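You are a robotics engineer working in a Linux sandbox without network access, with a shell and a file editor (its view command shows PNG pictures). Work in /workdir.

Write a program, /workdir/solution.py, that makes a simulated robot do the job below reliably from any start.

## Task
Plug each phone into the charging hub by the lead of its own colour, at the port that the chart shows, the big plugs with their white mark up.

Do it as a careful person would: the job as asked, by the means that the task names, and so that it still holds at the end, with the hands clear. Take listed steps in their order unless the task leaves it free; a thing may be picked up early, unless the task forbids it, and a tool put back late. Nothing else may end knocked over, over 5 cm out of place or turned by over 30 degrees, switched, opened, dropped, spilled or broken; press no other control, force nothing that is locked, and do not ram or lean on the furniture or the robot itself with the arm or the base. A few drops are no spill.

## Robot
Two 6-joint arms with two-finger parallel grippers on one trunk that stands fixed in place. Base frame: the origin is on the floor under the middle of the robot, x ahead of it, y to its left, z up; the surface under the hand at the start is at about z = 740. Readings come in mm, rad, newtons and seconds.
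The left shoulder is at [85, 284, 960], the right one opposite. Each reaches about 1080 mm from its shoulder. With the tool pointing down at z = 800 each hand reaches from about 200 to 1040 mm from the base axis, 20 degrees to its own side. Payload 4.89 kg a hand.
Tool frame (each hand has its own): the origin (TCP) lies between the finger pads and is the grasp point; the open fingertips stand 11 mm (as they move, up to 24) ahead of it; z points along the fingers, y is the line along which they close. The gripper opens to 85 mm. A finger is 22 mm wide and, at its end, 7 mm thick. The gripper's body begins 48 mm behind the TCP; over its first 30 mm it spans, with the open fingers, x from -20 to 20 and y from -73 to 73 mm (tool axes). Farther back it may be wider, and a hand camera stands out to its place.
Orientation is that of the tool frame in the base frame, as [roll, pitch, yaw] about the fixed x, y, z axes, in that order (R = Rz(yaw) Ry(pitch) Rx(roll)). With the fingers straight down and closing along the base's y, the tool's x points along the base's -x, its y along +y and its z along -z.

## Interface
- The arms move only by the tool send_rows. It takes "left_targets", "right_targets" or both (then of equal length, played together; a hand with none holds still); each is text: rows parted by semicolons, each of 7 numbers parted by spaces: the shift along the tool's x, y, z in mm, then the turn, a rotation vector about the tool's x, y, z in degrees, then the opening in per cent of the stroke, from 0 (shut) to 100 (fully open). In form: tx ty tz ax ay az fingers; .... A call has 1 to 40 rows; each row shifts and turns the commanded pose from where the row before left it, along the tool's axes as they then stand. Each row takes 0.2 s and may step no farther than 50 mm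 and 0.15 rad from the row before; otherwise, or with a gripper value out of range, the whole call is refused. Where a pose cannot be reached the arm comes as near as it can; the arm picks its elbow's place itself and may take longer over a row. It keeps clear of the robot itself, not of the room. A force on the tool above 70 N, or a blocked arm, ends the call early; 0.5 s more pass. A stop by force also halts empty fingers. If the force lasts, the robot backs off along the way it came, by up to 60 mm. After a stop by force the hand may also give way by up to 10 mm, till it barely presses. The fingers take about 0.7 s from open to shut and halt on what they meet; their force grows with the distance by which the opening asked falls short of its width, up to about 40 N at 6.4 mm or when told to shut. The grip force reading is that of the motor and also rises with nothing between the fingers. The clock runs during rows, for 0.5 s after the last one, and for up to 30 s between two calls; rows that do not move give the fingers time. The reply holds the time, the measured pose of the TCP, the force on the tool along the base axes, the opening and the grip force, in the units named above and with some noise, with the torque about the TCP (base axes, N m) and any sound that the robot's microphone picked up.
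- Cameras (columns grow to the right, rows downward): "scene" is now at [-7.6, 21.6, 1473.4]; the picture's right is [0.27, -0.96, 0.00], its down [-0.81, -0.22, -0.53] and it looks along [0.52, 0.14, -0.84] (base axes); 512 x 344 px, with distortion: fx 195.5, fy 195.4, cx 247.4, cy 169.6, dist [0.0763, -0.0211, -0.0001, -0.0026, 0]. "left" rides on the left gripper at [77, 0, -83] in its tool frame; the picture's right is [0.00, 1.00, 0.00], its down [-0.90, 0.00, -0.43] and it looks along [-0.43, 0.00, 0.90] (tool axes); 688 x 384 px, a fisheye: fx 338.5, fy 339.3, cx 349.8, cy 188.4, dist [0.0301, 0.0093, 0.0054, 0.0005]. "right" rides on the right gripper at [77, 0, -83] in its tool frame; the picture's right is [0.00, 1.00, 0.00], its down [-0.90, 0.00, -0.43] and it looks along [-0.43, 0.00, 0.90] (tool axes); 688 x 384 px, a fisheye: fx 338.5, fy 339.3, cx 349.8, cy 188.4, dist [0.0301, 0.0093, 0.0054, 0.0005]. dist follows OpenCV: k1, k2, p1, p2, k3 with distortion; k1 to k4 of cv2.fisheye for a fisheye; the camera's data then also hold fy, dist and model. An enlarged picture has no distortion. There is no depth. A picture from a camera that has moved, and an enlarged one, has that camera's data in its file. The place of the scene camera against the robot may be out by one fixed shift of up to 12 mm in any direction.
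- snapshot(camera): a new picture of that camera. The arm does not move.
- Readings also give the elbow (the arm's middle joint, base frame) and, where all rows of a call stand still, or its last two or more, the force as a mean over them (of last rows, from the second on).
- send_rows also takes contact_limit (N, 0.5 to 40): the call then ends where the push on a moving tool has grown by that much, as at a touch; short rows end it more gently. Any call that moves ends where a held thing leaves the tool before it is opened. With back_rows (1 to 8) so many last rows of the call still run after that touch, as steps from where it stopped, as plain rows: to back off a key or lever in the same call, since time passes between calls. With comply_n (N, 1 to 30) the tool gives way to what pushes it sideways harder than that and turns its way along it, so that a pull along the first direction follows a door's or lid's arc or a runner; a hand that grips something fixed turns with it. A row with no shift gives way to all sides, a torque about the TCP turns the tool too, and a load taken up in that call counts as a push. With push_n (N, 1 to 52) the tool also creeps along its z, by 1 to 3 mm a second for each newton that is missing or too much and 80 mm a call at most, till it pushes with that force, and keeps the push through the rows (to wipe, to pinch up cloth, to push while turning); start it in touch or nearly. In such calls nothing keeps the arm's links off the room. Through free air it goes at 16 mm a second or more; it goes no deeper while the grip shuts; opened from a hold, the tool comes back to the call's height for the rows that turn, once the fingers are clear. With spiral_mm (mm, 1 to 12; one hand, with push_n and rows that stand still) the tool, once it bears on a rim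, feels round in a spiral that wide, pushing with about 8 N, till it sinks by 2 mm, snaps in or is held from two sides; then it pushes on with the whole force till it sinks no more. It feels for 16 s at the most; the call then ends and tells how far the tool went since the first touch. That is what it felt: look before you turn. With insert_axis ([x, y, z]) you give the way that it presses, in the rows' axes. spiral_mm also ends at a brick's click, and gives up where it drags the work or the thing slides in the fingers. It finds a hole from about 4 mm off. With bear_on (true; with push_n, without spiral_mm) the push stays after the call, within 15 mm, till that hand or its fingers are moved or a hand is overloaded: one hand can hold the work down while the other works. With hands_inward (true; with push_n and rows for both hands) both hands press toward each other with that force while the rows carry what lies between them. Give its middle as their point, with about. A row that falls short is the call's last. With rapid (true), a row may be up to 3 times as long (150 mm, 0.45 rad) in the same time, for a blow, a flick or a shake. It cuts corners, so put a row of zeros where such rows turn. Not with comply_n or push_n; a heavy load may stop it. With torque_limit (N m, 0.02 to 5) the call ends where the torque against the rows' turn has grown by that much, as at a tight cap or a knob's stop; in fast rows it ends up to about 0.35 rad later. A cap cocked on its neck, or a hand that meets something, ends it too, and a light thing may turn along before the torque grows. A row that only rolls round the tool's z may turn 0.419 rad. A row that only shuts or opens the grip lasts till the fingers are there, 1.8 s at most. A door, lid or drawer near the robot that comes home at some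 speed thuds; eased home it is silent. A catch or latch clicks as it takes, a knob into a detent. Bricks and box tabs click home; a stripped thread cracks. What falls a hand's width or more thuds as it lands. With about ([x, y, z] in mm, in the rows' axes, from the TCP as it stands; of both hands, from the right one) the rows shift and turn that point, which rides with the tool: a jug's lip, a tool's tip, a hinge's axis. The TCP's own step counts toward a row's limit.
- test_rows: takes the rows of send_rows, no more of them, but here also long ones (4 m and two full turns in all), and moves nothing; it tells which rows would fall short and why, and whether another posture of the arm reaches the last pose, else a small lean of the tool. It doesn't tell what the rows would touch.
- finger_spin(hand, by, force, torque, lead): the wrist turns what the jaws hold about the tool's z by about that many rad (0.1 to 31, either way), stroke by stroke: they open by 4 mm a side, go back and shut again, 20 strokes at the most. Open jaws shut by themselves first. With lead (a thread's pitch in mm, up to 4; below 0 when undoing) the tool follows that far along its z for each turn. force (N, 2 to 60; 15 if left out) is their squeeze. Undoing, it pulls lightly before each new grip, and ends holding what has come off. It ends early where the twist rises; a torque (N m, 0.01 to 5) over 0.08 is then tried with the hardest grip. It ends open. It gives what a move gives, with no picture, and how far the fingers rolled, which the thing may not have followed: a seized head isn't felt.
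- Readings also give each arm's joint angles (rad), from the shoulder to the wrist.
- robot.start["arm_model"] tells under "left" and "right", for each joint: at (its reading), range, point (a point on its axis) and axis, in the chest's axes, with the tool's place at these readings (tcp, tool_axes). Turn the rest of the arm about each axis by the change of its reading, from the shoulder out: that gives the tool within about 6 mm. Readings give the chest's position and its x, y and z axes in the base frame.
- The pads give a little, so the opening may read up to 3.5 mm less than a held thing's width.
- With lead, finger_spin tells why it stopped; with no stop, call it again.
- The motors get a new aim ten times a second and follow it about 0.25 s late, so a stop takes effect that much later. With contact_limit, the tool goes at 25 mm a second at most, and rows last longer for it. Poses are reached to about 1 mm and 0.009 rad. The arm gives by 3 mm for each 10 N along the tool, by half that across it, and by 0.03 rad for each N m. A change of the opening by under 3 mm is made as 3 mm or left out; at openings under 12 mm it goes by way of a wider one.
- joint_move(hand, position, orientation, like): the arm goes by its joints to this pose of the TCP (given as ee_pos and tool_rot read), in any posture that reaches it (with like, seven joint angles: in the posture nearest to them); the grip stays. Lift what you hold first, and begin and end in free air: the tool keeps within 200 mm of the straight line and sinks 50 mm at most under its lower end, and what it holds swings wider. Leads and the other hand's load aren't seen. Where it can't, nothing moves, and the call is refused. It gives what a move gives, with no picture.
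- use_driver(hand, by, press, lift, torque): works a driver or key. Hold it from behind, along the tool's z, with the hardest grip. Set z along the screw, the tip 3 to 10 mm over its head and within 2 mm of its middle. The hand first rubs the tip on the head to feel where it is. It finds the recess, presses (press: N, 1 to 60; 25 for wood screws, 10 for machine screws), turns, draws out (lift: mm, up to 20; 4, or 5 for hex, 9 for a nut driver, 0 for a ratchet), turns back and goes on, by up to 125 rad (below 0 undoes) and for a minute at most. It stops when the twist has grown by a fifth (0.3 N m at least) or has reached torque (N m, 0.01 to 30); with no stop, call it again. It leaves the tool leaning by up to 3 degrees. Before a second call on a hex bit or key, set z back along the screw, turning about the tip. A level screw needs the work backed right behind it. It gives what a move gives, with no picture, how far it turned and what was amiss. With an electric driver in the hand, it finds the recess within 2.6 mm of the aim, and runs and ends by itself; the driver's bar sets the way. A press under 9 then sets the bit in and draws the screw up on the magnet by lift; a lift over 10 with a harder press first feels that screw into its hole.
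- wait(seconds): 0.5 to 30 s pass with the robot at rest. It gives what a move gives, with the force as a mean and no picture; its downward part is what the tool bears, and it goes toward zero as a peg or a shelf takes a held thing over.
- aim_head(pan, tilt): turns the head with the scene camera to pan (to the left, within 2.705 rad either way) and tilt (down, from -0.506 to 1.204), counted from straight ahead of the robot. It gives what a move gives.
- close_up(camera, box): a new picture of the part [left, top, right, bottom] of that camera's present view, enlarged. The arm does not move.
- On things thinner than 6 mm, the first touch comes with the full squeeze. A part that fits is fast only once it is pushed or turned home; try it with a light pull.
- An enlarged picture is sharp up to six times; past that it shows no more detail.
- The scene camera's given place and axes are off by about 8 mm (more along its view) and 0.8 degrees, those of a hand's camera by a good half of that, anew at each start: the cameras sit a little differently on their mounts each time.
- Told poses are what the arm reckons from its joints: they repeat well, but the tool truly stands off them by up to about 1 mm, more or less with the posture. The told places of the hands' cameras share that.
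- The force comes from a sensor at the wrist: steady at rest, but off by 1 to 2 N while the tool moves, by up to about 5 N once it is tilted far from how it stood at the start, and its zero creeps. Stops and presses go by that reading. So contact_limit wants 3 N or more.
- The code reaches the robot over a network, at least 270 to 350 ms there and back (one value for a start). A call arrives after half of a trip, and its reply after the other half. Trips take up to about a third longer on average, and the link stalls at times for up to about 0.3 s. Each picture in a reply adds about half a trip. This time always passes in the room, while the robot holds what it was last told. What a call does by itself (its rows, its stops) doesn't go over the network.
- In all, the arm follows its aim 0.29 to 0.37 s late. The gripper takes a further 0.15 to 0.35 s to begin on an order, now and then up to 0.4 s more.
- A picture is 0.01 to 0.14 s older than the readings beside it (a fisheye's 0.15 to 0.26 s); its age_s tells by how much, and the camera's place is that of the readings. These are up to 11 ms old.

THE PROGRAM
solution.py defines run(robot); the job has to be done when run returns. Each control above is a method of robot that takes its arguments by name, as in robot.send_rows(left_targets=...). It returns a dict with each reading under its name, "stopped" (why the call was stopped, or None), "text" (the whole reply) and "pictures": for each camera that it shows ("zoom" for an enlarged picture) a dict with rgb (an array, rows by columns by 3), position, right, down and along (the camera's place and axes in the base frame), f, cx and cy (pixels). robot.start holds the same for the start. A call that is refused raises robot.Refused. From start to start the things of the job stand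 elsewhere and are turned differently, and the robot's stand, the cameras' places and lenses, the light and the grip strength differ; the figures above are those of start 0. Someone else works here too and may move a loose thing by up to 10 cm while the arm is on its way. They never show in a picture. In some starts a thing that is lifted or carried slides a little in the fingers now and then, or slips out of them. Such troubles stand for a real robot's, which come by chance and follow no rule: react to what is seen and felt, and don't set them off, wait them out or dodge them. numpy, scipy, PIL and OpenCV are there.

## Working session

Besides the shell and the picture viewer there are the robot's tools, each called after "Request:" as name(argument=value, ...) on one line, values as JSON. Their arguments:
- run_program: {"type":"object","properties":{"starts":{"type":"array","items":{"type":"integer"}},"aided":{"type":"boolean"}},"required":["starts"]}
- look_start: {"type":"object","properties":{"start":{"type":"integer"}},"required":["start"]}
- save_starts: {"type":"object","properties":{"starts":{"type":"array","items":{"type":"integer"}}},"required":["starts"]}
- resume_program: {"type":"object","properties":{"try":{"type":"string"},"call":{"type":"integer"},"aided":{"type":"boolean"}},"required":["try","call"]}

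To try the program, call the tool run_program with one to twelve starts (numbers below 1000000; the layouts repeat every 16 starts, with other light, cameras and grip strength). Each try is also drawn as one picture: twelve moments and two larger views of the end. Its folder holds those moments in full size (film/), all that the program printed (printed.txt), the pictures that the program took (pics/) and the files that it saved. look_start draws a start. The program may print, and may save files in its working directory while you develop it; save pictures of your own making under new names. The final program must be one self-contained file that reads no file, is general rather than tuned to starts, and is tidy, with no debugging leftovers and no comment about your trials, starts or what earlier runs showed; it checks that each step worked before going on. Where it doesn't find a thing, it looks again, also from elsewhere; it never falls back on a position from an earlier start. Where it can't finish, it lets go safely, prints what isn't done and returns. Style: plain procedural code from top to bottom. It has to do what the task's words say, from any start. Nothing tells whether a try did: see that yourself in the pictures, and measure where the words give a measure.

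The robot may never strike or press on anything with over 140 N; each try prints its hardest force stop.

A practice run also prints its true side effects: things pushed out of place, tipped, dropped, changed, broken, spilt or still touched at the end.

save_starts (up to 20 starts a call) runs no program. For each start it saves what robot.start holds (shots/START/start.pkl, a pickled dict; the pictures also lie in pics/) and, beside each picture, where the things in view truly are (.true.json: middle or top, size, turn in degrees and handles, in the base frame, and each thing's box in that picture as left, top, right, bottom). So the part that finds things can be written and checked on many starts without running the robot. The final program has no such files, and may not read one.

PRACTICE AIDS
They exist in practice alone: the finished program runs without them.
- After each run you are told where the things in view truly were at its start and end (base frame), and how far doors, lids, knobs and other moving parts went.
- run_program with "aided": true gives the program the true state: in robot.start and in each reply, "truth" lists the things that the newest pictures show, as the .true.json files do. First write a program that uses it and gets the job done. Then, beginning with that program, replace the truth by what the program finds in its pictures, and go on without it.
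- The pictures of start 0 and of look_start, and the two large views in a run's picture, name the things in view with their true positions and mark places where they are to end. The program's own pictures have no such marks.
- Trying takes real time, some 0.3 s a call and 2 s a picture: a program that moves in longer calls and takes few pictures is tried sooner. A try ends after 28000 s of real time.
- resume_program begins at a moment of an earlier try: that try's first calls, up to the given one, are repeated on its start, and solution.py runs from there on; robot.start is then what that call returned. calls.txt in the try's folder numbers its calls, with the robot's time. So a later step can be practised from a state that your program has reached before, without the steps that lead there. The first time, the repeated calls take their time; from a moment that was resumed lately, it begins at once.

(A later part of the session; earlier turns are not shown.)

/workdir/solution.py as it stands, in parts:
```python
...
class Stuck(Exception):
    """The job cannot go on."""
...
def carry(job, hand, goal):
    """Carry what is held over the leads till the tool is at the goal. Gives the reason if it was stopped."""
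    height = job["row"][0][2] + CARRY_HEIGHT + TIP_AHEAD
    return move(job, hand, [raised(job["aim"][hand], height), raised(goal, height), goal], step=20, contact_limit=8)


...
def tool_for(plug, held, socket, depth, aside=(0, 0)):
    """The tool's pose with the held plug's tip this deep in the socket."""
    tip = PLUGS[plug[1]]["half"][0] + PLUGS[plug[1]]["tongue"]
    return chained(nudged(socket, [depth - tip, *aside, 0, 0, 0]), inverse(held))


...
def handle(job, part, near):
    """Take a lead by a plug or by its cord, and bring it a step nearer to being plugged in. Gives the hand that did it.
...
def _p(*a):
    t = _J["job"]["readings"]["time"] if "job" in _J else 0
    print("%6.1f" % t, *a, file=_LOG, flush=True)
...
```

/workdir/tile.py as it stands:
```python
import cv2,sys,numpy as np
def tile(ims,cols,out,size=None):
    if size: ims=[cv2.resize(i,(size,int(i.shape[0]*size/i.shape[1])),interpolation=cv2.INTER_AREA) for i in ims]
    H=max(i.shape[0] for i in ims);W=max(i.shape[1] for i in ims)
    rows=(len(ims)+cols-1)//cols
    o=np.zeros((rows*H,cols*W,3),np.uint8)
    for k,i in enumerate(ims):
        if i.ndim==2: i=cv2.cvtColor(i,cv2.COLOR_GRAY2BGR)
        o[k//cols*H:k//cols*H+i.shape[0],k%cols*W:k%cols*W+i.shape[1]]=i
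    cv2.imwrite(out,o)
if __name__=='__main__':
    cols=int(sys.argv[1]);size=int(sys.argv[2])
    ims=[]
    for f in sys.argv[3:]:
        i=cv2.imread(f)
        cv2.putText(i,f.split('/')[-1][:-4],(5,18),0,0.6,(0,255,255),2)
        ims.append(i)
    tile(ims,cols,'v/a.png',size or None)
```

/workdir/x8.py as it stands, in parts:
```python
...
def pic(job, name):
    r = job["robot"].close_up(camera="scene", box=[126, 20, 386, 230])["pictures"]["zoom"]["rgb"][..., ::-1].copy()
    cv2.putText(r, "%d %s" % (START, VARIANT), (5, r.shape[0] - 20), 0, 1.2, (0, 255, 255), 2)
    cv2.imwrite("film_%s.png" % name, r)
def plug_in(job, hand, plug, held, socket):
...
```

```bash
cd /workdir && cat src/c_plug.py src/e_setup.py
```

```text
# ---------------------------------------------------------------- plugs

def spot_plugs(labels, colour, plane, grid, most):
    """Likely plugs of a colour in a flattened label picture, as (score, pose), the best first."""
    step = grid[0, 0, 0] - grid[1, 0, 0]
    own = labels == LABEL[colour]
    holes, _ = label_parts(binary_fill_holes(own) & ~own)
    own |= (holes > 0) & (np.bincount(holes.ravel())[holes] * step ** 2 < 130)
    evidence = np.float32(np.where(own, 1, np.where(labels > 0, 0, -1)))
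    around = grid_of(32, 32, step)
    yaws = np.arange(-180, 180, 10)
    scores = []
    for yaw in yaws:
        x, y, _ = np.moveaxis(around @ axes_of(yaw), -1, 0)
        y = abs(y)
        body = (abs(x) < 11.5) * np.clip(7.5 - y, 0, 3)
        cord = (x < -11.5) & (x > -28) & (y < 2)
        empty = (x > 15) & (x < 22) & (y < 7) | (x > -28) & (x < 15) & (y > np.where(x < -15, 5.5, 10.5)) & (y < 13)
        pattern = 0.55 * body / body.sum() + 0.15 * cord / cord.sum() - 0.3 * empty / empty.sum()
        scores.append(cv2.filter2D(evidence, -1, np.float32(pattern), borderType=cv2.BORDER_REPLICATE))
    best, turn = np.max(scores, axis=0), np.argmax(scores, axis=0)
    found = []
    while len(found) < most and best.max() > 0.55:
        peak = np.unravel_index(np.argmax(best), best.shape)
        pose = grid[peak], axes_of(yaws[turn[peak]])
        found.append((float(best[peak]), chained(plane, pose)))
        best[(abs(to_frame(pose, grid) + [5, 0, 0]) < [25, 10, 1]).all(axis=-1)] = 0
    return found


def box_corners(low, high):
    return np.array(list(product(*zip(low, high))), float)


def plug_pieces(kind):
    """Points on the convex pieces of a plug: body, sleeve, start of the cord, white mark and tongue."""
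    half = PLUGS[kind]["half"]
    a, b = np.radians(np.mgrid[0:91:22.5, 0:91:22.5]).reshape(2, -1)
    corner = half - EDGE_RADIUS + EDGE_RADIUS * np.c_[np.cos(a) * np.cos(b), np.cos(a) * np.sin(b), np.sin(a)]
    body = (corner[:, None] * box_corners([-1] * 3, [1] * 3)).reshape(-1, 3)
    turn = np.radians(np.arange(0, 360, 15))
    rings = [np.c_[np.full(len(turn), -half[0] - behind), radius * np.cos(turn), radius * np.sin(turn)]
             for behind, radius in ((0, SLEEVE[1]), (SLEEVE[0], SLEEVE[2]), (0, CORD_RADIUS), (30, CORD_RADIUS))]
    mark = box_corners([-MARK_HALF[0], -MARK_HALF[1], half[2]], [*MARK_HALF, half[2] + 0.05])
    blade = np.array(PLUGS[kind]["blade"])
    tongue = box_corners([half[0], *-blade], [half[0] + PLUGS[kind]["tongue"], *blade])
    return body, np.vstack(rings[:2]), np.vstack(rings[2:]), mark, tongue


def outside(view, piece, pixels):
    """How far (mm) each pixel lies outside the outline of a convex piece."""
    corners = project(view, piece)
    hull = corners[cv2.convexHull(np.float32(corners), returnPoints=False)[:, 0]]
    edges = np.roll(hull, -1, axis=0) - hull
    normals = edges[:, ::-1] * [1, -1] / np.maximum(np.linalg.norm(edges, axis=1, keepdims=True), 1e-9)
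    beyond = (pixels @ normals.T - (hull @ normals.T).max(axis=0)).max(axis=1)
    return beyond * pixel_size(view, piece.mean(axis=0))


def outline_near(view, colour, point, hidden=()):
    """Pixels on the edge of a colour round a point, but not where another lead or a hiding piece makes that edge."""
    own = np.uint8(view["labels"] == LABEL[colour])
    size = pixel_size(view, point)
    others = np.uint8((view["labels"] > 0) & (own == 0))
    others = cv2.morphologyEx(others, cv2.MORPH_OPEN, np.ones((2 * int(0.6 / size) + 1,) * 2))
    free = cv2.distanceTransform(1 - others, cv2.DIST_L2, 3) * size > 1.0
    free[[0, -1]] = free[:, [0, -1]] = False
    lines = [line[::max(1, round(OUTLINE_STEP / size)), 0] for line in cv2.findContours(own, cv2.RETR_LIST, cv2.CHAIN_APPROX_NONE)[0]
             if len(line) * size > 12]
    pixels = np.vstack([np.zeros((0, 2), int)] + lines)
    keep = free[pixels[:, 1], pixels[:, 0]] & (np.linalg.norm(pixels - project(view, point), axis=1) * size < 27)
    for piece in hidden:
        keep &= outside(view, piece, pixels) > 0.7
    return sharpened(view, own, pixels[keep], max(3.5, 0.5 / size))


def sharpened(view, mask, pixels, reach):
    """Pixels on the edge of a mask, moved across it to where the colour changes most."""
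    smooth = cv2.GaussianBlur(np.float32(mask), (0, 0), 2.5)
    normals = np.stack([slope[pixels[:, 1], pixels[:, 0]] for slope in np.gradient(smooth)[::-1]], axis=1)
    normals /= np.linalg.norm(normals, axis=1, keepdims=True) + 1e-9
    steps = np.linspace(-reach, reach, 15)
    x, y = np.moveaxis(pixels[:, None] + steps[:, None] * normals[:, None], -1, 0)
    colours = np.stack([map_coordinates(channel, [y, x], order=1) for channel in np.moveaxis(view["rgb"], -1, 0)], axis=-1)
    change = (np.diff(colours, axis=1) ** 2).sum(axis=-1) ** 2 + 1e-12
    return pixels + (change @ (steps[1:] + steps[:-1]) / 2 / change.sum(axis=1))[:, None] * normals


def outline_errors(view, pixels, kind, pieces, pose):
    """How far (mm) the pixels lie outside the coloured part of a plug in this pose."""
    body, sleeve, cord, mark, tongue = (from_frame(pose, piece) for piece in pieces)
    errors = np.min([outside(view, piece, pixels) for piece in (body, sleeve, cord)], axis=0)
    if kind == "big":
        errors = np.maximum(errors, -outside(view, mark, pixels))
    if to_frame(pose, view["pose"][0])[0] > PLUGS[kind]["half"][0]:
        errors = np.maximum(errors, -outside(view, tongue, pixels))
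    return errors


def fit_plug(views, outlines, kind, guess, doubt):
    """The plug's pose that fits the outlines best, and how much of them (mm) it explains.

    The doubt tells how far the pose may be from the guess. Each view may be out by a little shift of its own.
    """
    pieces = plug_pieces(kind)
    sizes = [pixel_size(view, guess[0]) for view in views]
    doubt = np.r_[doubt, 0.08, [0.3] * 2 * len(views)]

    def errors(x):
        pose = nudged(guess, x)
        shifts = x[7:].reshape(-1, 2) * (len(views) > 1)
        return np.concatenate([outline_errors(view, pixels + shift / size, kind, pieces, pose)
                               for view, pixels, shift, size in zip(views, outlines, shifts, sizes)]) - x[6]

    def misfit(x, scale):
        error = errors(x)
        return np.r_[np.sign(error) * np.sqrt(np.log1p((error / scale) ** 2)), 2.5 * x / doubt]

    x = np.zeros(len(doubt))
    for scale in (1.5, 0.5, 0.2):
        x = least_squares(misfit, x, args=(scale,), x_scale=np.minimum(doubt, 5), max_nfev=15, ftol=1e-3).x
    return nudged(guess, x), OUTLINE_STEP * float(np.exp(-0.5 * (errors(x) / 0.15) ** 2).sum())


def mark_shows(view, pose):
    """Whether the white mark is seen where a big plug in this pose has it."""
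    top = nudged(pose, [0, 0, PLUGS["big"]["half"][2], 0, 0, 0])
    rgb, _ = flattened(view, view["rgb"], top, grid_of(5, 2, 0.5))
    return (rgb.min(axis=2) > 0.75 * rgb.max(axis=2)).mean() > 0.3 and to_frame(top, view["pose"][0])[2] > 0


def bare_tongue(view, kind, pose):
    """How much (mm) of the grey tongue is seen between the body of a plug and its socket."""
    half, blade = PLUGS[kind]["half"], PLUGS[kind]["blade"]
    rgb, _ = flattened(view, view["rgb"], nudged(pose, [half[0] + 2, 0, blade[1], 0, 0, 0]), grid_of(2, blade[0], 0.1))
    grey = rgb.min(axis=2)
    return 0.1 * ((grey > 0.65 * rgb.max(axis=2)) & (grey > np.median(grey[:10]) + 0.1)).sum(axis=0).mean()


def measure_plug(views, colour, kinds, near):
    """Kind and pose of the plug of this colour near a point, from two or more views; None if there is none."""
    plane, grid = (near, np.eye(3)), grid_of(45, 45, 1.0)
    spots = [spot_plugs(flattened(view, view["labels"], plane, grid)[0], colour, plane, grid, 2) for view in views]
    if not all(spots):
        return None
    poses = [min((pose for _, pose in found), key=lambda pose: np.linalg.norm(pose[0] - near)) for found in spots]
    middle, _ = crossing(views, [pose[0] for pose in poses])
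    outlines = [outline_near(view, colour, middle) for view in views]
    if min(map(len, outlines)) < 60:
        return None
    fits = [(*fit_plug(views, outlines, kind, (middle, poses[0][1] @ axes_of(roll=roll)), [20] * 3 + [90] * 3), kind)
            for kind in kinds for roll in (0, 60, -60)]
    pose, explained, kind = max(fits, key=lambda fit: fit[1])
    if explained < 30 * len(views):
        return None
    upright = pose[1][2, 2] > 0 if kind == "small" else any(mark_shows(view, pose) for view in views)
    return kind, pose if upright else nudged(pose, [0, 0, 0, 180, 0, 0])


def measure_held(view, colour, kind, tool, width, expected):
    """Pose of the plug between the pads, from the hand's own camera; None if it is not seen there."""
    fingers = [from_frame(tool, box_corners([-FINGER_WIDTH / 2, side * width / 2, -15],
                                            [FINGER_WIDTH / 2, side * (width / 2 + 15), TIP_AHEAD])) for side in (-1, 1)]
    outline = outline_near(view, colour, expected[0], fingers)
    if len(outline) < 40:
        return None
    fits = [fit_plug([view], [outline], kind, nudged(expected, [shift, 0, 0, 0, 0, 0]), [1.2, 1.2, 0.9, 1.0, 3.0, 1.5])
            for shift in (0, -3, 3)]
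    pose, explained = max(fits, key=lambda fit: fit[1] * (1.1 if fit is fits[0] else 1))
    return pose if explained > 22 else None

# ---------------------------------------------------------------- cords

def follow_cord(points, area, plug_pose, length):
    """Poses on a cord, every 4 mm from its plug's sleeve on and with x toward the plug, and whether it shows there.

    The points are where the cord's colour shows; each stands for this area.
    """
    pose, strand = nudged(level(plug_pose), [-21, 0, 0, 0, 0, 0]), []
    for _ in range(21, length, 4):
        ahead = to_frame(pose, points)
        ahead = ahead[(abs(ahead[:, :2] + [4, 0]) < [2, 5]).all(axis=1)]
        shows = len(ahead) * area > 5
        aside = ahead[:, 1].mean() if shows else 0.0
        pose = nudged(pose, [-4, aside, 0, 0, 0, -5 * aside])
        strand.append((pose, shows))
    return strand


def cords_on_top(labels):
    """Pairs of colours of which the first cuts through the picture of the second."""
    pairs = set()
    for lower in COLOURS:
        count, parts, stats, _ = cv2.connectedComponentsWithStats(np.uint8(labels == LABEL[lower]))
        pieces = [np.argwhere(parts == part) for part in range(1, count) if stats[part, 4] > 25]
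        for one, other in combinations(pieces, 2):
            gaps = cdist(one, other)
            ends = np.unravel_index(gaps.argmin(), gaps.shape)
            line = labels[tuple(np.int32(np.linspace(one[ends[0]], other[ends[1]], 20).round()).T)]
            pairs |= {(upper, lower) for upper in COLOURS
                      if upper != lower and gaps.min() < 40 and (line == LABEL[upper]).sum() > 6}
    return pairs

# ---------------------------------------------------------------- getting to know the table

def head_view(job, pan, tilt, box):
    """An enlarged view from the head; the box is in focal lengths from the picture's middle."""
    keep_reply(job, job["robot"].aim_head(pan=pan, tilt=tilt))
    lens = job["robot"].start["pictures"]["scene"]
    return enlarge(job, "scene", np.array(box) * lens["f"] + [lens["cx"], lens["cy"]] * 2)


def digits_plane(row):
    return nudged(row, [DIGITS_BEHIND, 0, HUB_HEIGHT, 0, 0, 0])


def row_under(digits):
    return nudged(digits, [-DIGITS_BEHIND, 0, -HUB_HEIGHT, 0, 0, 0])


def find_hub(job):
    """Rough pose of the row frame, from the head."""
    for pan, tilt in ((0, 0.9), (0.3, 0.85), (-0.3, 0.85), (0, 0.7), (0, 1.1)):
        view = head_view(job, pan, tilt, [-0.62, -0.5, 0.62, 0.35])
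        digits = find_digits(view, digits_plane(job["row"]), (220, 400), range(-24, 25, 4))
        if digits is not None:
            job["row"] = row_under(digits)
            return
    raise Stuck("the hub was not found")


def calibrate(job, hand):
    """Find how the hand's camera sits on its mount, and the row frame. Gives the shapes of the hub's numbers."""
    views, sightings, feet, glyphs = [], [], [], None
    for yaw, pitch, distance in CALIBRATION_VIEWS:
        plane = digits_plane(job["row"])
        put_camera(job, hand, plane[0] + plane[1] @ axes_of(yaw, pitch + 12) @ UP * distance, yaw, pitch)
        view = look(job, hand, plane[0], 135)
        plane = find_digits(view, plane, (40, 45), range(-6, 7, 2))
        digits = plane and hub_digits(view, plane)
        if not digits:
            continue
        if not views:
            job["row"], glyphs = row_under(plane), [glyph for _, _, glyph in digits]
        views.append(view)
        sightings.append(np.array([middle for middle, _, _ in digits]))
        feet.append(np.array([foot for _, foot, _ in digits]))
        if len(views) >= 6:
            mount, middles, misfit = fit_mount(views, sightings)
            if misfit < 0.3:
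                job["mount"][hand] = mount
                corrected = [dict(view, pose=nudged(view["told"], mount)) for view in views]
                ends = [crossing(corrected, [ray_point(old, new, points[i]) for old, new, points in zip(views, corrected, feet)])[0]
                        for i in (0, 4)]
                left = ends[0] - ends[1]
                job["row"] = row_under((middles.mean(axis=0), axes_of(np.degrees(np.arctan2(-left[0], left[1])))))
                return glyphs
    raise Stuck(f"the {hand} camera could not be calibrated on the hub")


def ray_point(old, new, point):
    """Where a point that was found in a view lies once that view's pose is corrected."""
    return from_frame(new["pose"], to_frame(old["pose"], point))


def find_ports(job, glyphs):
    """Read the chart and note which socket of the hub each big plug belongs in."""
    head = job["robot"].start["pictures"]["scene"]["position"]
    for behind, height, half in ((200, 150, 0.33), (200, 170, 0.25), (250, 150, 0.42), (150, 120, 0.3), (300, 200, 0.5)):
        ray = from_frame(job["row"], [behind, 0, height]) - head
        pan, tilt = np.arctan2(ray[1], ray[0]), np.arctan2(-ray[2], np.hypot(ray[0], ray[1]))
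        ports = read_chart(head_view(job, float(pan), float(tilt), np.array([-1, -0.68, 1, 0.68]) * half), glyphs)
        if ports:
            print("Chart:", ", ".join(f"{colour} {port + 1}" for colour, port in ports.items()))
            for colour, port in ports.items():
                job["sockets"][colour, "big"] = nudged(job["row"], [0, (2 - port) * PORT_PITCH, SOCKET_HEIGHT, 0, 0, 0])
            return
    raise Stuck("the chart could not be read")


def find_phones(job):
    """Note the socket of each colour's phone."""
    for hand, left, height in (("right", -230, 330), ("left", 190, 330), ("left", 0, 400), ("left", 330, 380), ("right", -330, 380)):
        put_camera(job, hand, from_frame(job["row"], [-20, left, height]))
        view = look(job, hand, from_frame(job["row"], [60, left, PHONE_TOP]), 190)
        for colour in COLOURS:
            socket = job["sockets"].get((colour, "small")) or find_phone(view, colour, job["row"])
            if socket is not None:
                job["sockets"][colour, "small"] = socket
        if all((colour, "small") in job["sockets"] for colour in COLOURS):
            return


def measure_socket(job, hand, plug):
    """Exact pose of a plug's socket as this hand sees it, or None."""
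    if (hand, plug) in job["measured"]:
        return job["measured"][hand, plug]
    socket = job["sockets"][plug]
    views, rims = [], []
    for offset in ([-125, 40, 150], [-125, -40, 150], [-140, 0, 130], [-110, 65, 160], [-110, -65, 160]):
        put_camera(job, hand, from_frame(socket, offset), pitch=12)
        view = look(job, hand, socket[0], 28)
        rim = find_rim(view, socket, plug[1], 9)
        for other, other_rim in zip(views, rims):
            point, miss = crossing([view, other], [rim, other_rim]) if rim is not None else (None, np.inf)
            if miss < 0.5 and np.linalg.norm(point - socket[0]) < 8:
                job["measured"][hand, plug] = point, socket[1]
                return point, socket[1]
        if rim is not None:
            views.append(view)
            rims.append(rim)
    return None
```

```bash
cd /workdir && python3 tile.py 4 480 runs/032_start0/film_top.png runs/032_start16/film_top.png runs/032_start32/film_top.png runs/032_start48/film_top.png runs/032_start0/film_z.png runs/032_start16/film_z.png runs/032_start32/film_z.png runs/032_start48/film_z.png runs/032_start10/film_top.png runs/032_start26/film_top.png runs/032_start42/film_top.png runs/032_start58/film_top.png runs/032_start10/film_z.png runs/032_start26/film_z.png runs/032_start42/film_z.png runs/032_start58/film_z.png
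```

```text
(no output)
```

View /workdir/v/a.png

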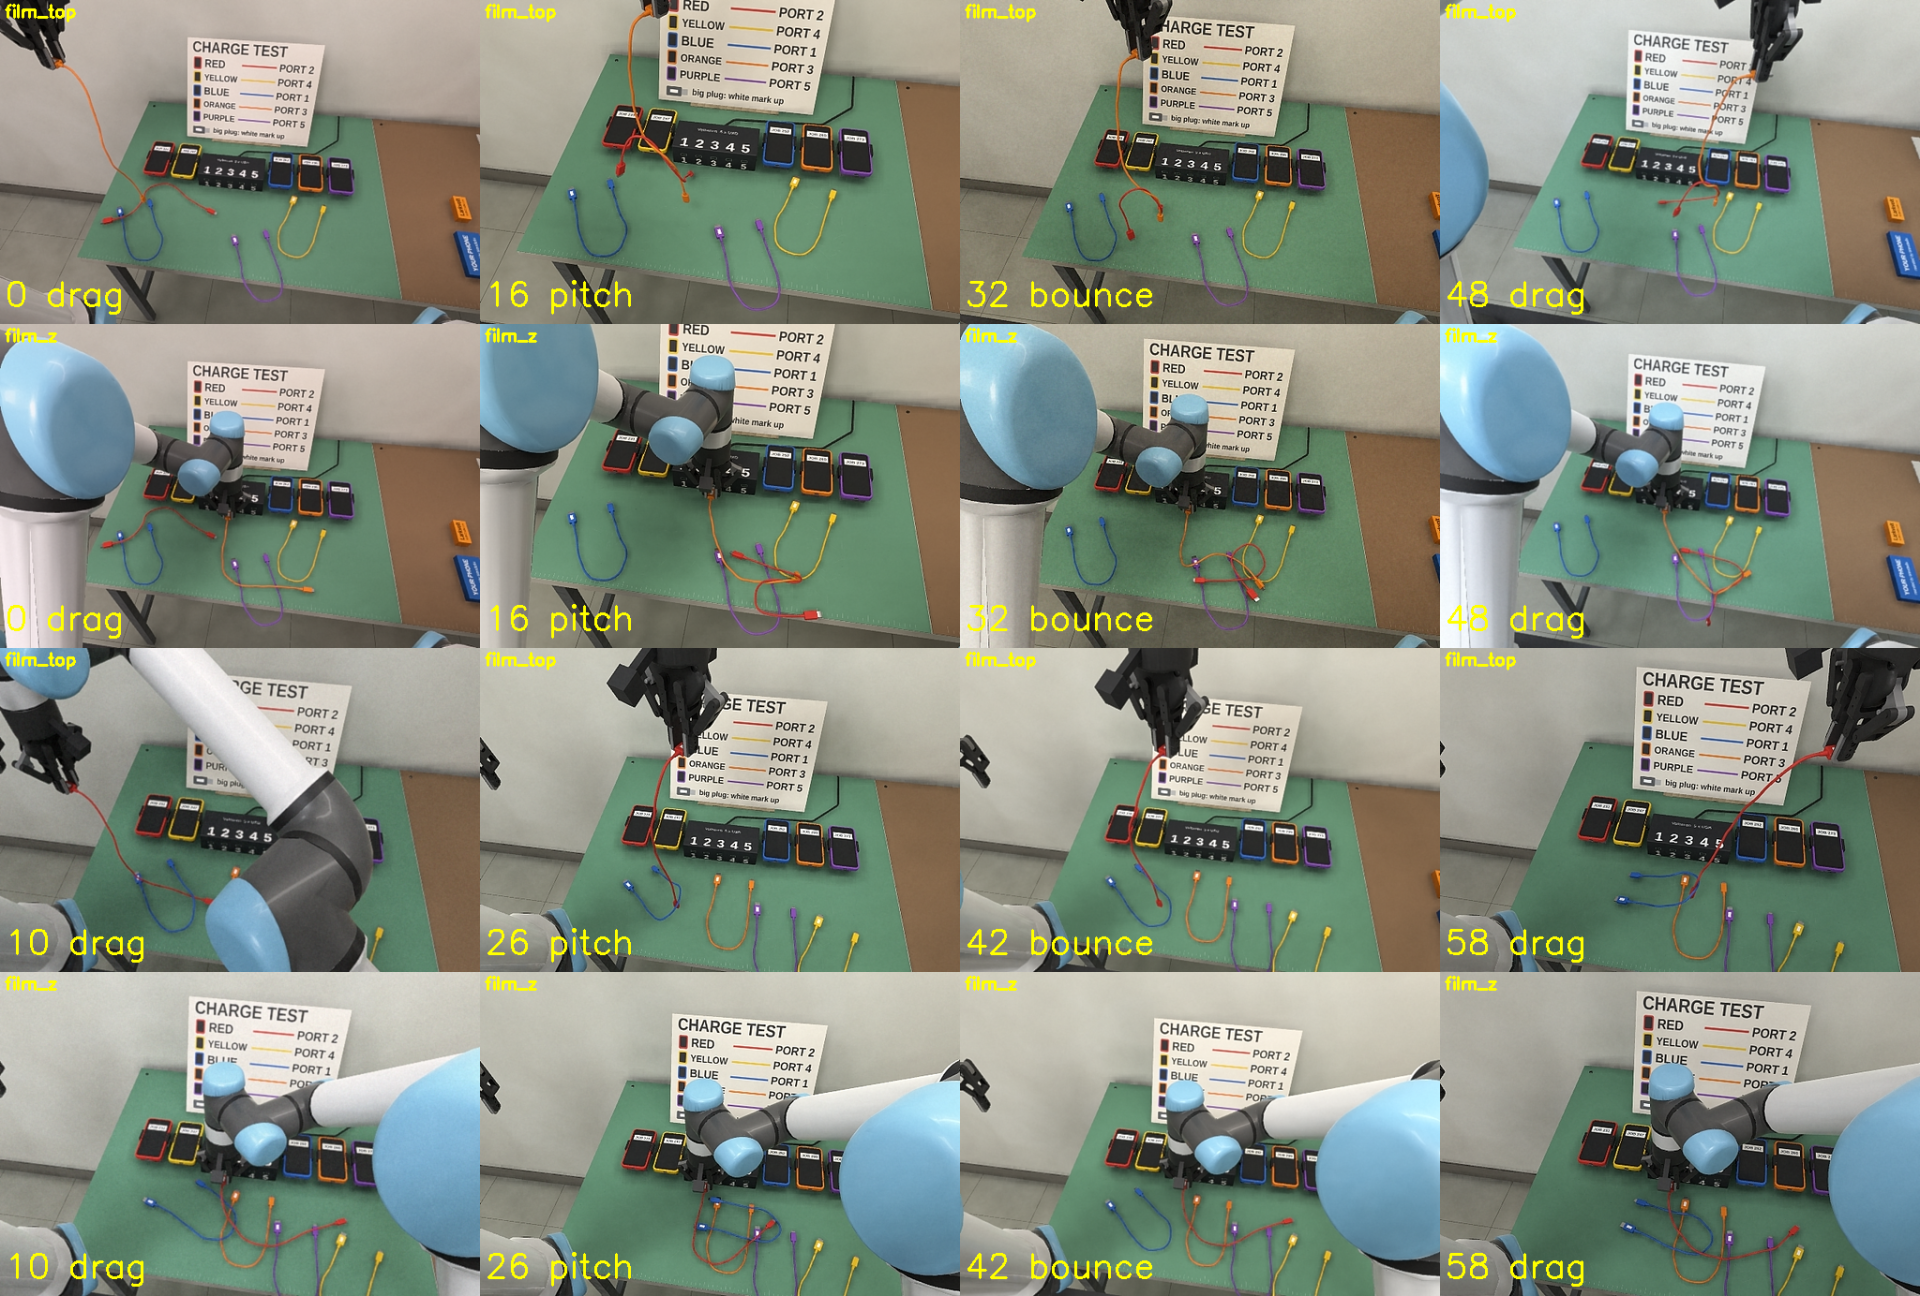

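```bash
cd /workdir && ls runs/032_start0/pics | head -50; ls runs | grep -E "start(2|18|34|50|66|82)$"; cat tile.py | head -30
```

```text
000_left.json
000_left.png
000_right.json
000_right.png
000_scene.json
000_scene.png
005_zoom.json
005_zoom.png
008_zoom.json
008_zoom.png
010_zoom.json
010_zoom.png
013_zoom.json
013_zoom.png
015_zoom.json
015_zoom.png
018_zoom.json
018_zoom.png
020_zoom.json
020_zoom.png
025_zoom.json
025_zoom.png
027_zoom.json
027_zoom.png
030_zoom.json
030_zoom.png
032_zoom.json
032_zoom.png
035_zoom.json
035_zoom.png
037_zoom.json
037_zoom.png
040_zoom.json
040_zoom.png
044_zoom.json
044_zoom.png
048_zoom.json
048_zoom.png
051_zoom.json
051_zoom.png
052_zoom.json
052_zoom.png
053_zoom.json
053_zoom.png
060_zoom.json
060_zoom.png
062_zoom.json
062_zoom.png
065_zoom.json
065_zoom.png
006_start2
010_start2
013_start2
014_start2
015_start2
022_start34
import cv2,sys,numpy as np
def tile(ims,cols,out,size=None):
    if size: ims=[cv2.resize(i,(size,int(i.shape[0]*size/i.shape[1])),interpolation=cv2.INTER_AREA) for i in ims]
    H=max(i.shape[0] for i in ims);W=max(i.shape[1] for i in ims)
    rows=(len(ims)+cols-1)//cols
    o=np.zeros((rows*H,cols*W,3),np.uint8)
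    for k,i in enumerate(ims):
        if i.ndim==2: i=cv2.cvtColor(i,cv2.COLOR_GRAY2BGR)
        o[k//cols*H:k//cols*H+i.shape[0],k%cols*W:k%cols*W+i.shape[1]]=i
    cv2.imwrite(out,o)
if __name__=='__main__':
    cols=int(sys.argv[1]);size=int(sys.argv[2])
    ims=[]
    for f in sys.argv[3:]:
        i=cv2.imread(f)
        cv2.putText(i,f.split('/')[-1][:-4],(5,18),0,0.6,(0,255,255),2)
        ims.append(i)
    tile(ims,cols,'v/a.png',size or None)
```

```bash
cd /workdir && python3 tile.py 3 640 runs/032_start0/pics/051_zoom.png runs/032_start0/pics/053_zoom.png runs/032_start10/pics/051_zoom.png runs/032_start10/pics/053_zoom.png runs/022_start34/map_00.png runs/032_start10/map_00.png
```

```text
[ WARN:0@0.067] global loadsave.cpp:275 findDecoder imread_('runs/032_start10/pics/053_zoom.png'): can't open/read file: check file path/integrity
Traceback (most recent call last):
  File "/workdir/tile.py", line 18, in <module>
    tile(ims,cols,'v/a.png',size or None)
    ~~~~^^^^^^^^^^^^^^^^^^^^^^^^^^^^^^^^^
  File "/workdir/tile.py", line 3, in tile
    if size: ims=[cv2.resize(i,(size,int(i.shape[0]*size/i.shape[1])),interpolation=cv2.INTER_AREA) for i in ims]
                                         ^^^^^^^
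AttributeError: 'NoneType' object has no attribute 'shape'
```

View /workdir/v/a.png

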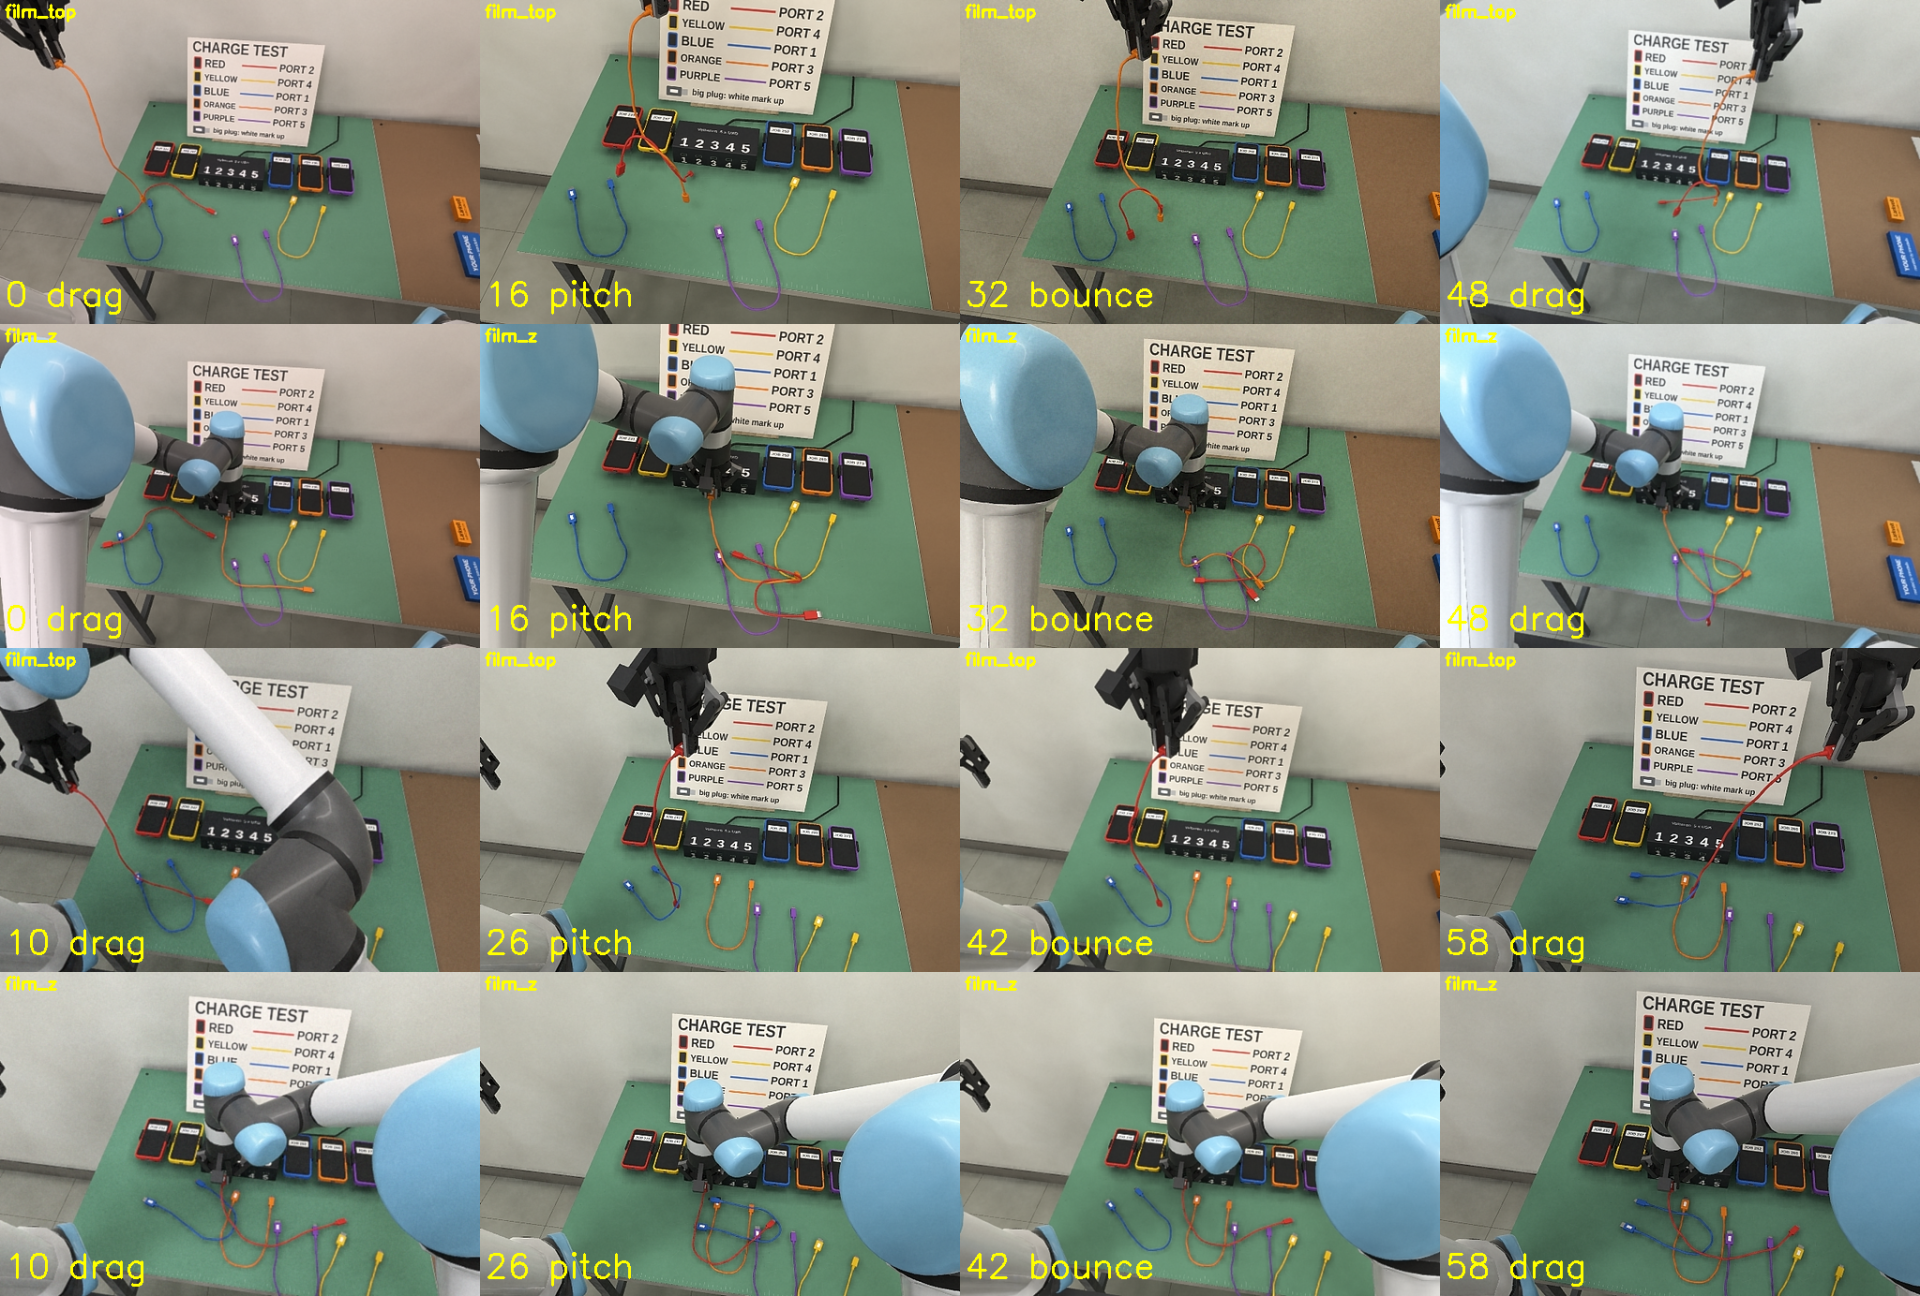

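```bash
cd /workdir && python3 - <<'E'
import glob,cv2,numpy as np,re
from tile import tile
best={}
for f in sorted(glob.glob('runs/0*_start*/map_00.png')):
    r,s=map(int,re.findall(r'runs/(\d+)_start(\d+)',f)[0])
    if r in (23,24,25,26,27,28,29,30,31): continue
    best[s%16]=f
ims=[]
for k in sorted(best):
    i=cv2.imread(best[k]); cv2.putText(i,"L%d %s"%(k,best[k][5:17]),(5,30),0,1,(0,255,255),2); ims.append(i)
tile(ims,3,'v/a.png',640)
print(best)
E
```

```text
{1: 'runs/017_start17/map_00.png', 4: 'runs/022_start68/map_00.png', 0: 'runs/032_start48/map_00.png', 10: 'runs/032_start58/map_00.png', 11: 'runs/022_start43/map_00.png', 12: 'runs/022_start44/map_00.png', 13: 'runs/017_start29/map_00.png', 2: 'runs/022_start34/map_00.png', 3: 'runs/022_start35/map_00.png', 5: 'runs/022_start85/map_00.png', 6: 'runs/022_start54/map_00.png', 7: 'runs/022_start39/map_00.png', 8: 'runs/017_start24/map_00.png', 9: 'runs/022_start41/map_00.png', 14: 'runs/022_start30/map_00.png', 15: 'runs/017_start31/map_00.png'}
```

View /workdir/v/a.png

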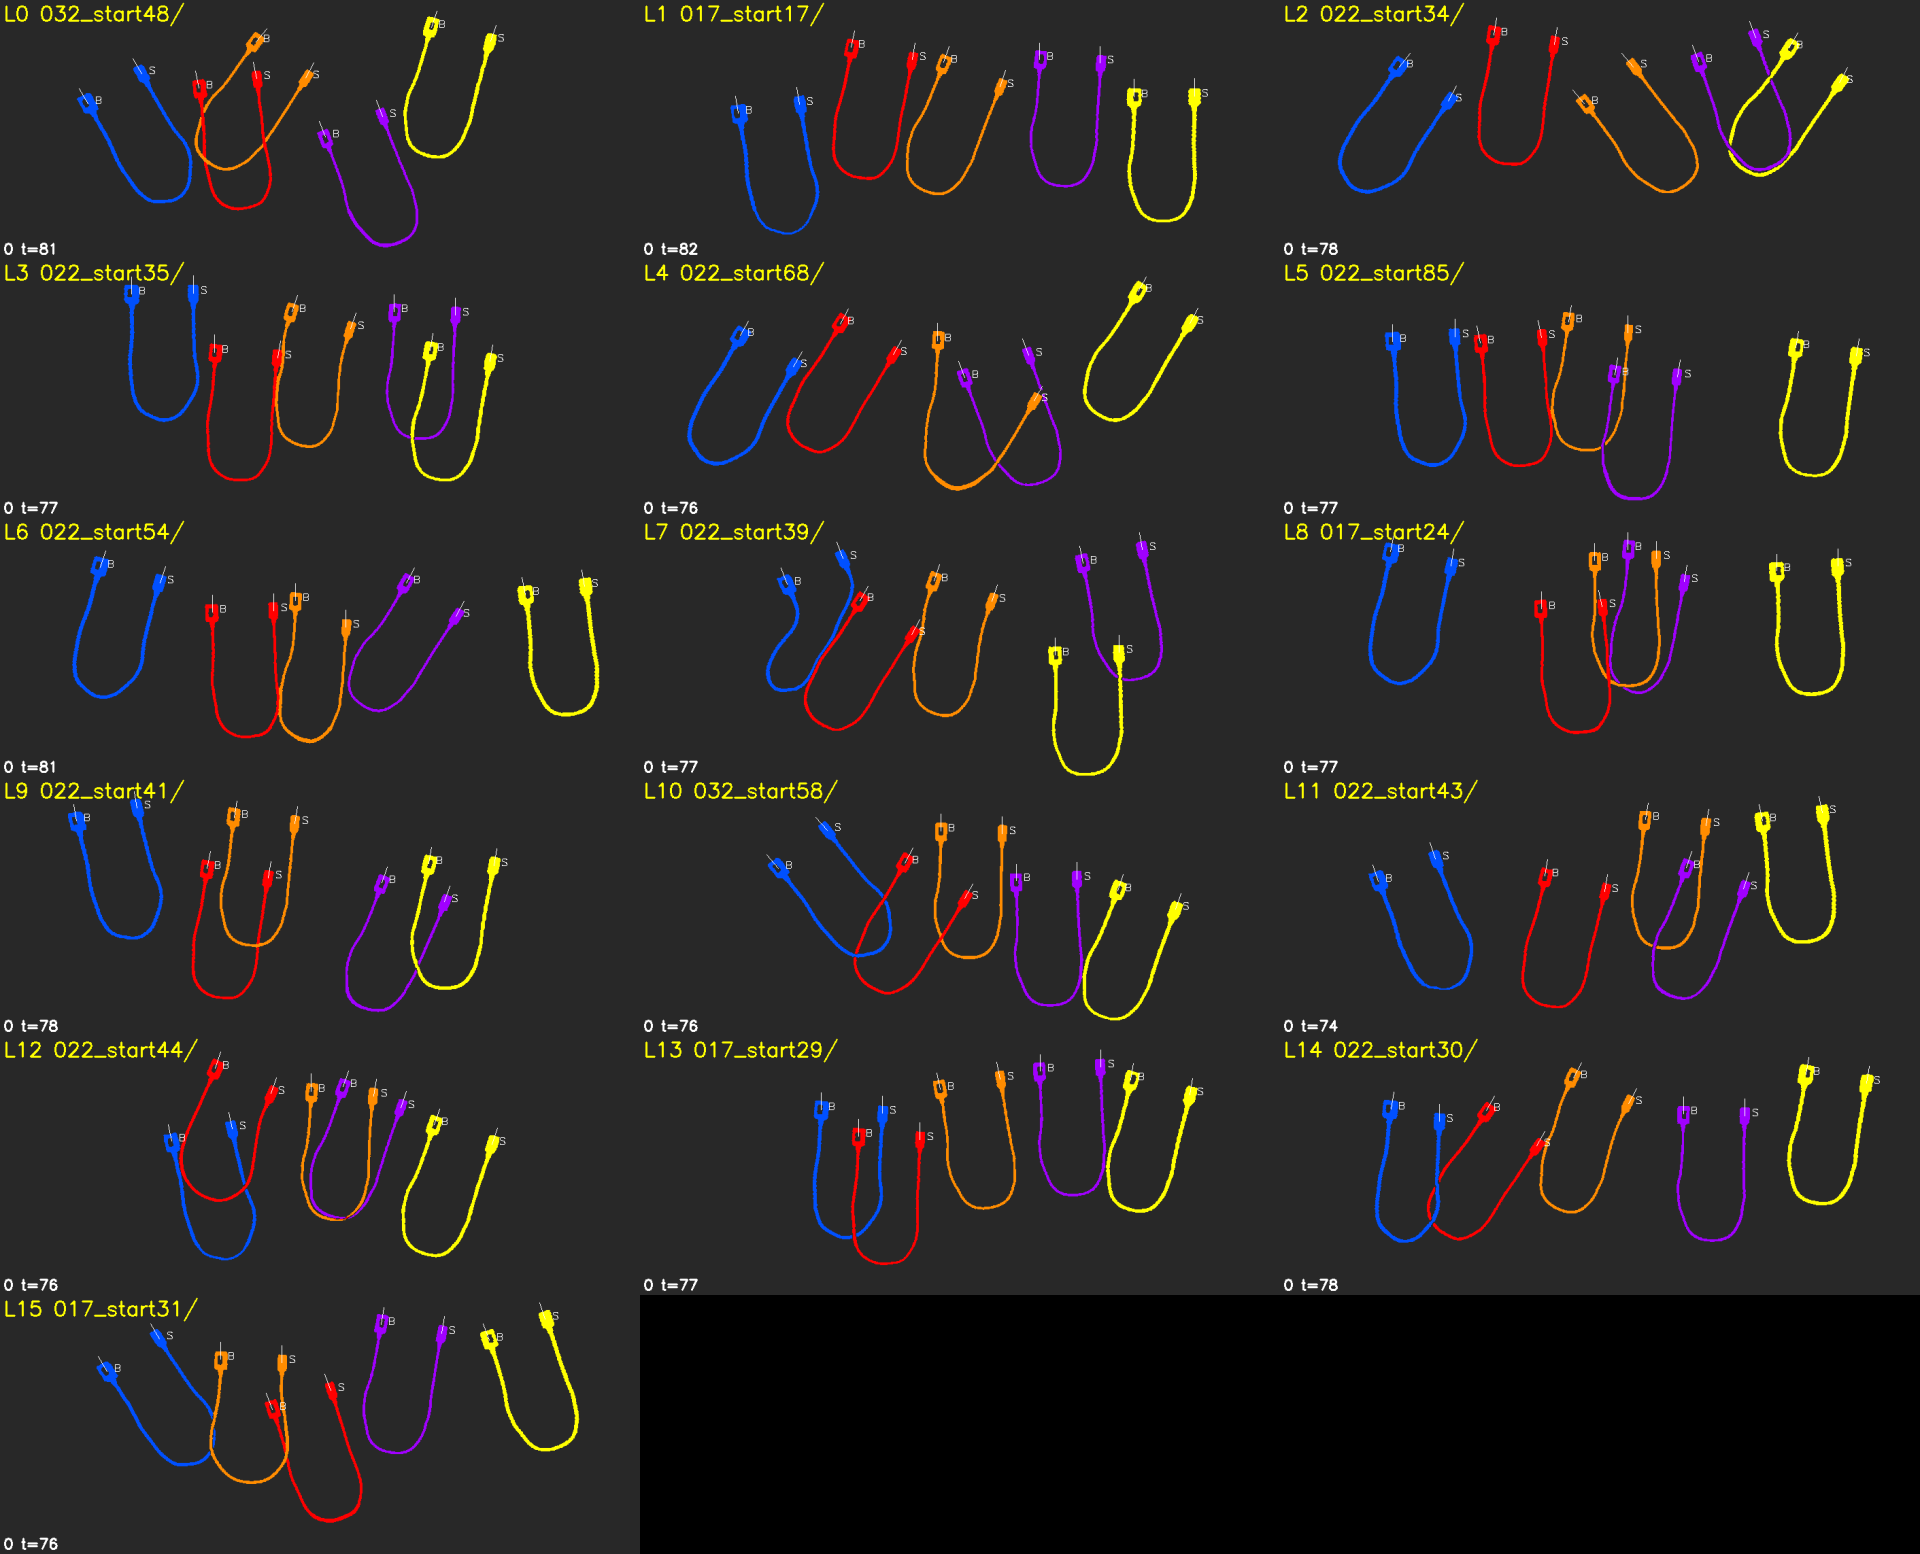

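```bash
cd /workdir && python3 - <<'E'
import cv2,numpy as np
from tile import tile
ims=[]
for f,box in (('runs/032_start48/map_00.png',(240,30,490,330)),('runs/032_start0/map_00.png',(240,30,490,330)),('runs/032_start58/map_00.png',(170,50,420,350)),('runs/022_start34/map_00.png',(590,10,840,310))):
    i=cv2.imread(f)[box[1]:box[3],box[0]:box[2]]
    ims.append(cv2.resize(i,None,fx=2,fy=2,interpolation=cv2.INTER_NEAREST))
tile(ims,4,'v/a.png')
E
```

```text
(no output)
```

View /workdir/v/a.png

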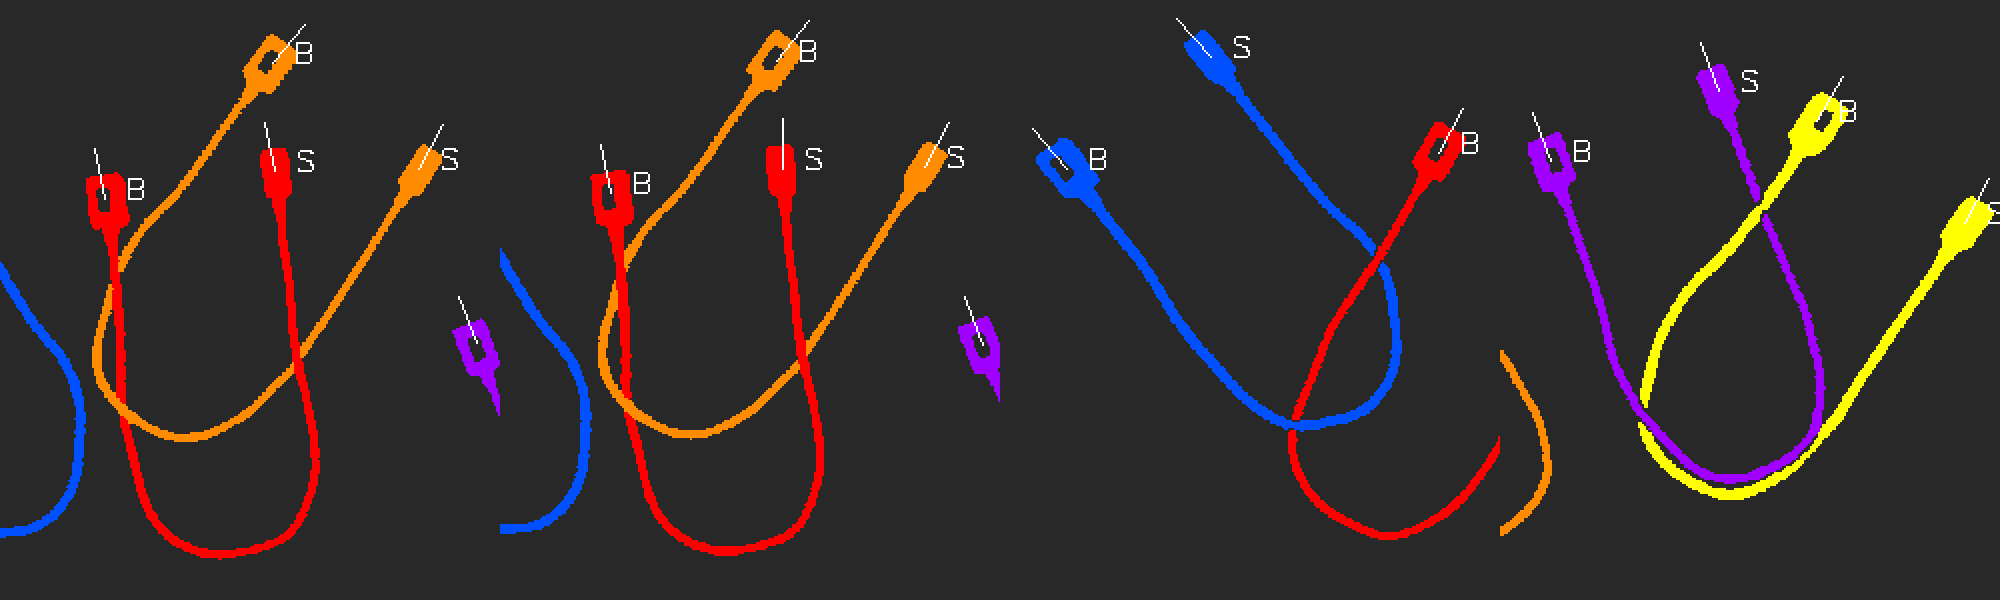

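```bash
cd /workdir && cat > x9.py <<'E'

# ================= experiment: which woven lead to lift first
import os as _os
START = int(_os.getcwd().split("start")[-1])
FIRST = {0: "red", 10: "blue", 2: ("yellow", "purple")[START // 16 % 2]}[START % 16]
_hang9 = hang
def hang(job, hand):
    r = _hang9(job, hand)
    pic(job, "top")
    _p("HANG", r)
    return r
def pic(job, name):
    r = job["robot"].close_up(camera="scene", box=[126, 20, 386, 230])["pictures"]["zoom"]["rgb"][..., ::-1].copy()
    cv2.putText(r, "%d %s" % (START, FIRST), (5, r.shape[0] - 20), 0, 1.2, (0, 255, 255), 2)
    cv2.imwrite("film_%s.png" % name, r)
def plug_in(job, hand, plug, held, socket):
    carry(job, hand, tool_for(plug, held, socket, -14))
    pic(job, "z")
    raise Stuck("enough")
def plug_all(job):
    survey(job, "right")
    job["robot"].aim_head(pan=0.15 if START % 16 != 2 else -0.1, tilt=1.0)
    part = FIRST, "big"
    handle(job, part, job["loose"][part])
def survey(job, hand, _s=survey):
    if "map" not in job:
        _s(job, hand)
E
cat src/[a-z]_*.py x9.py > solution.py
```

```text
(no output)
```

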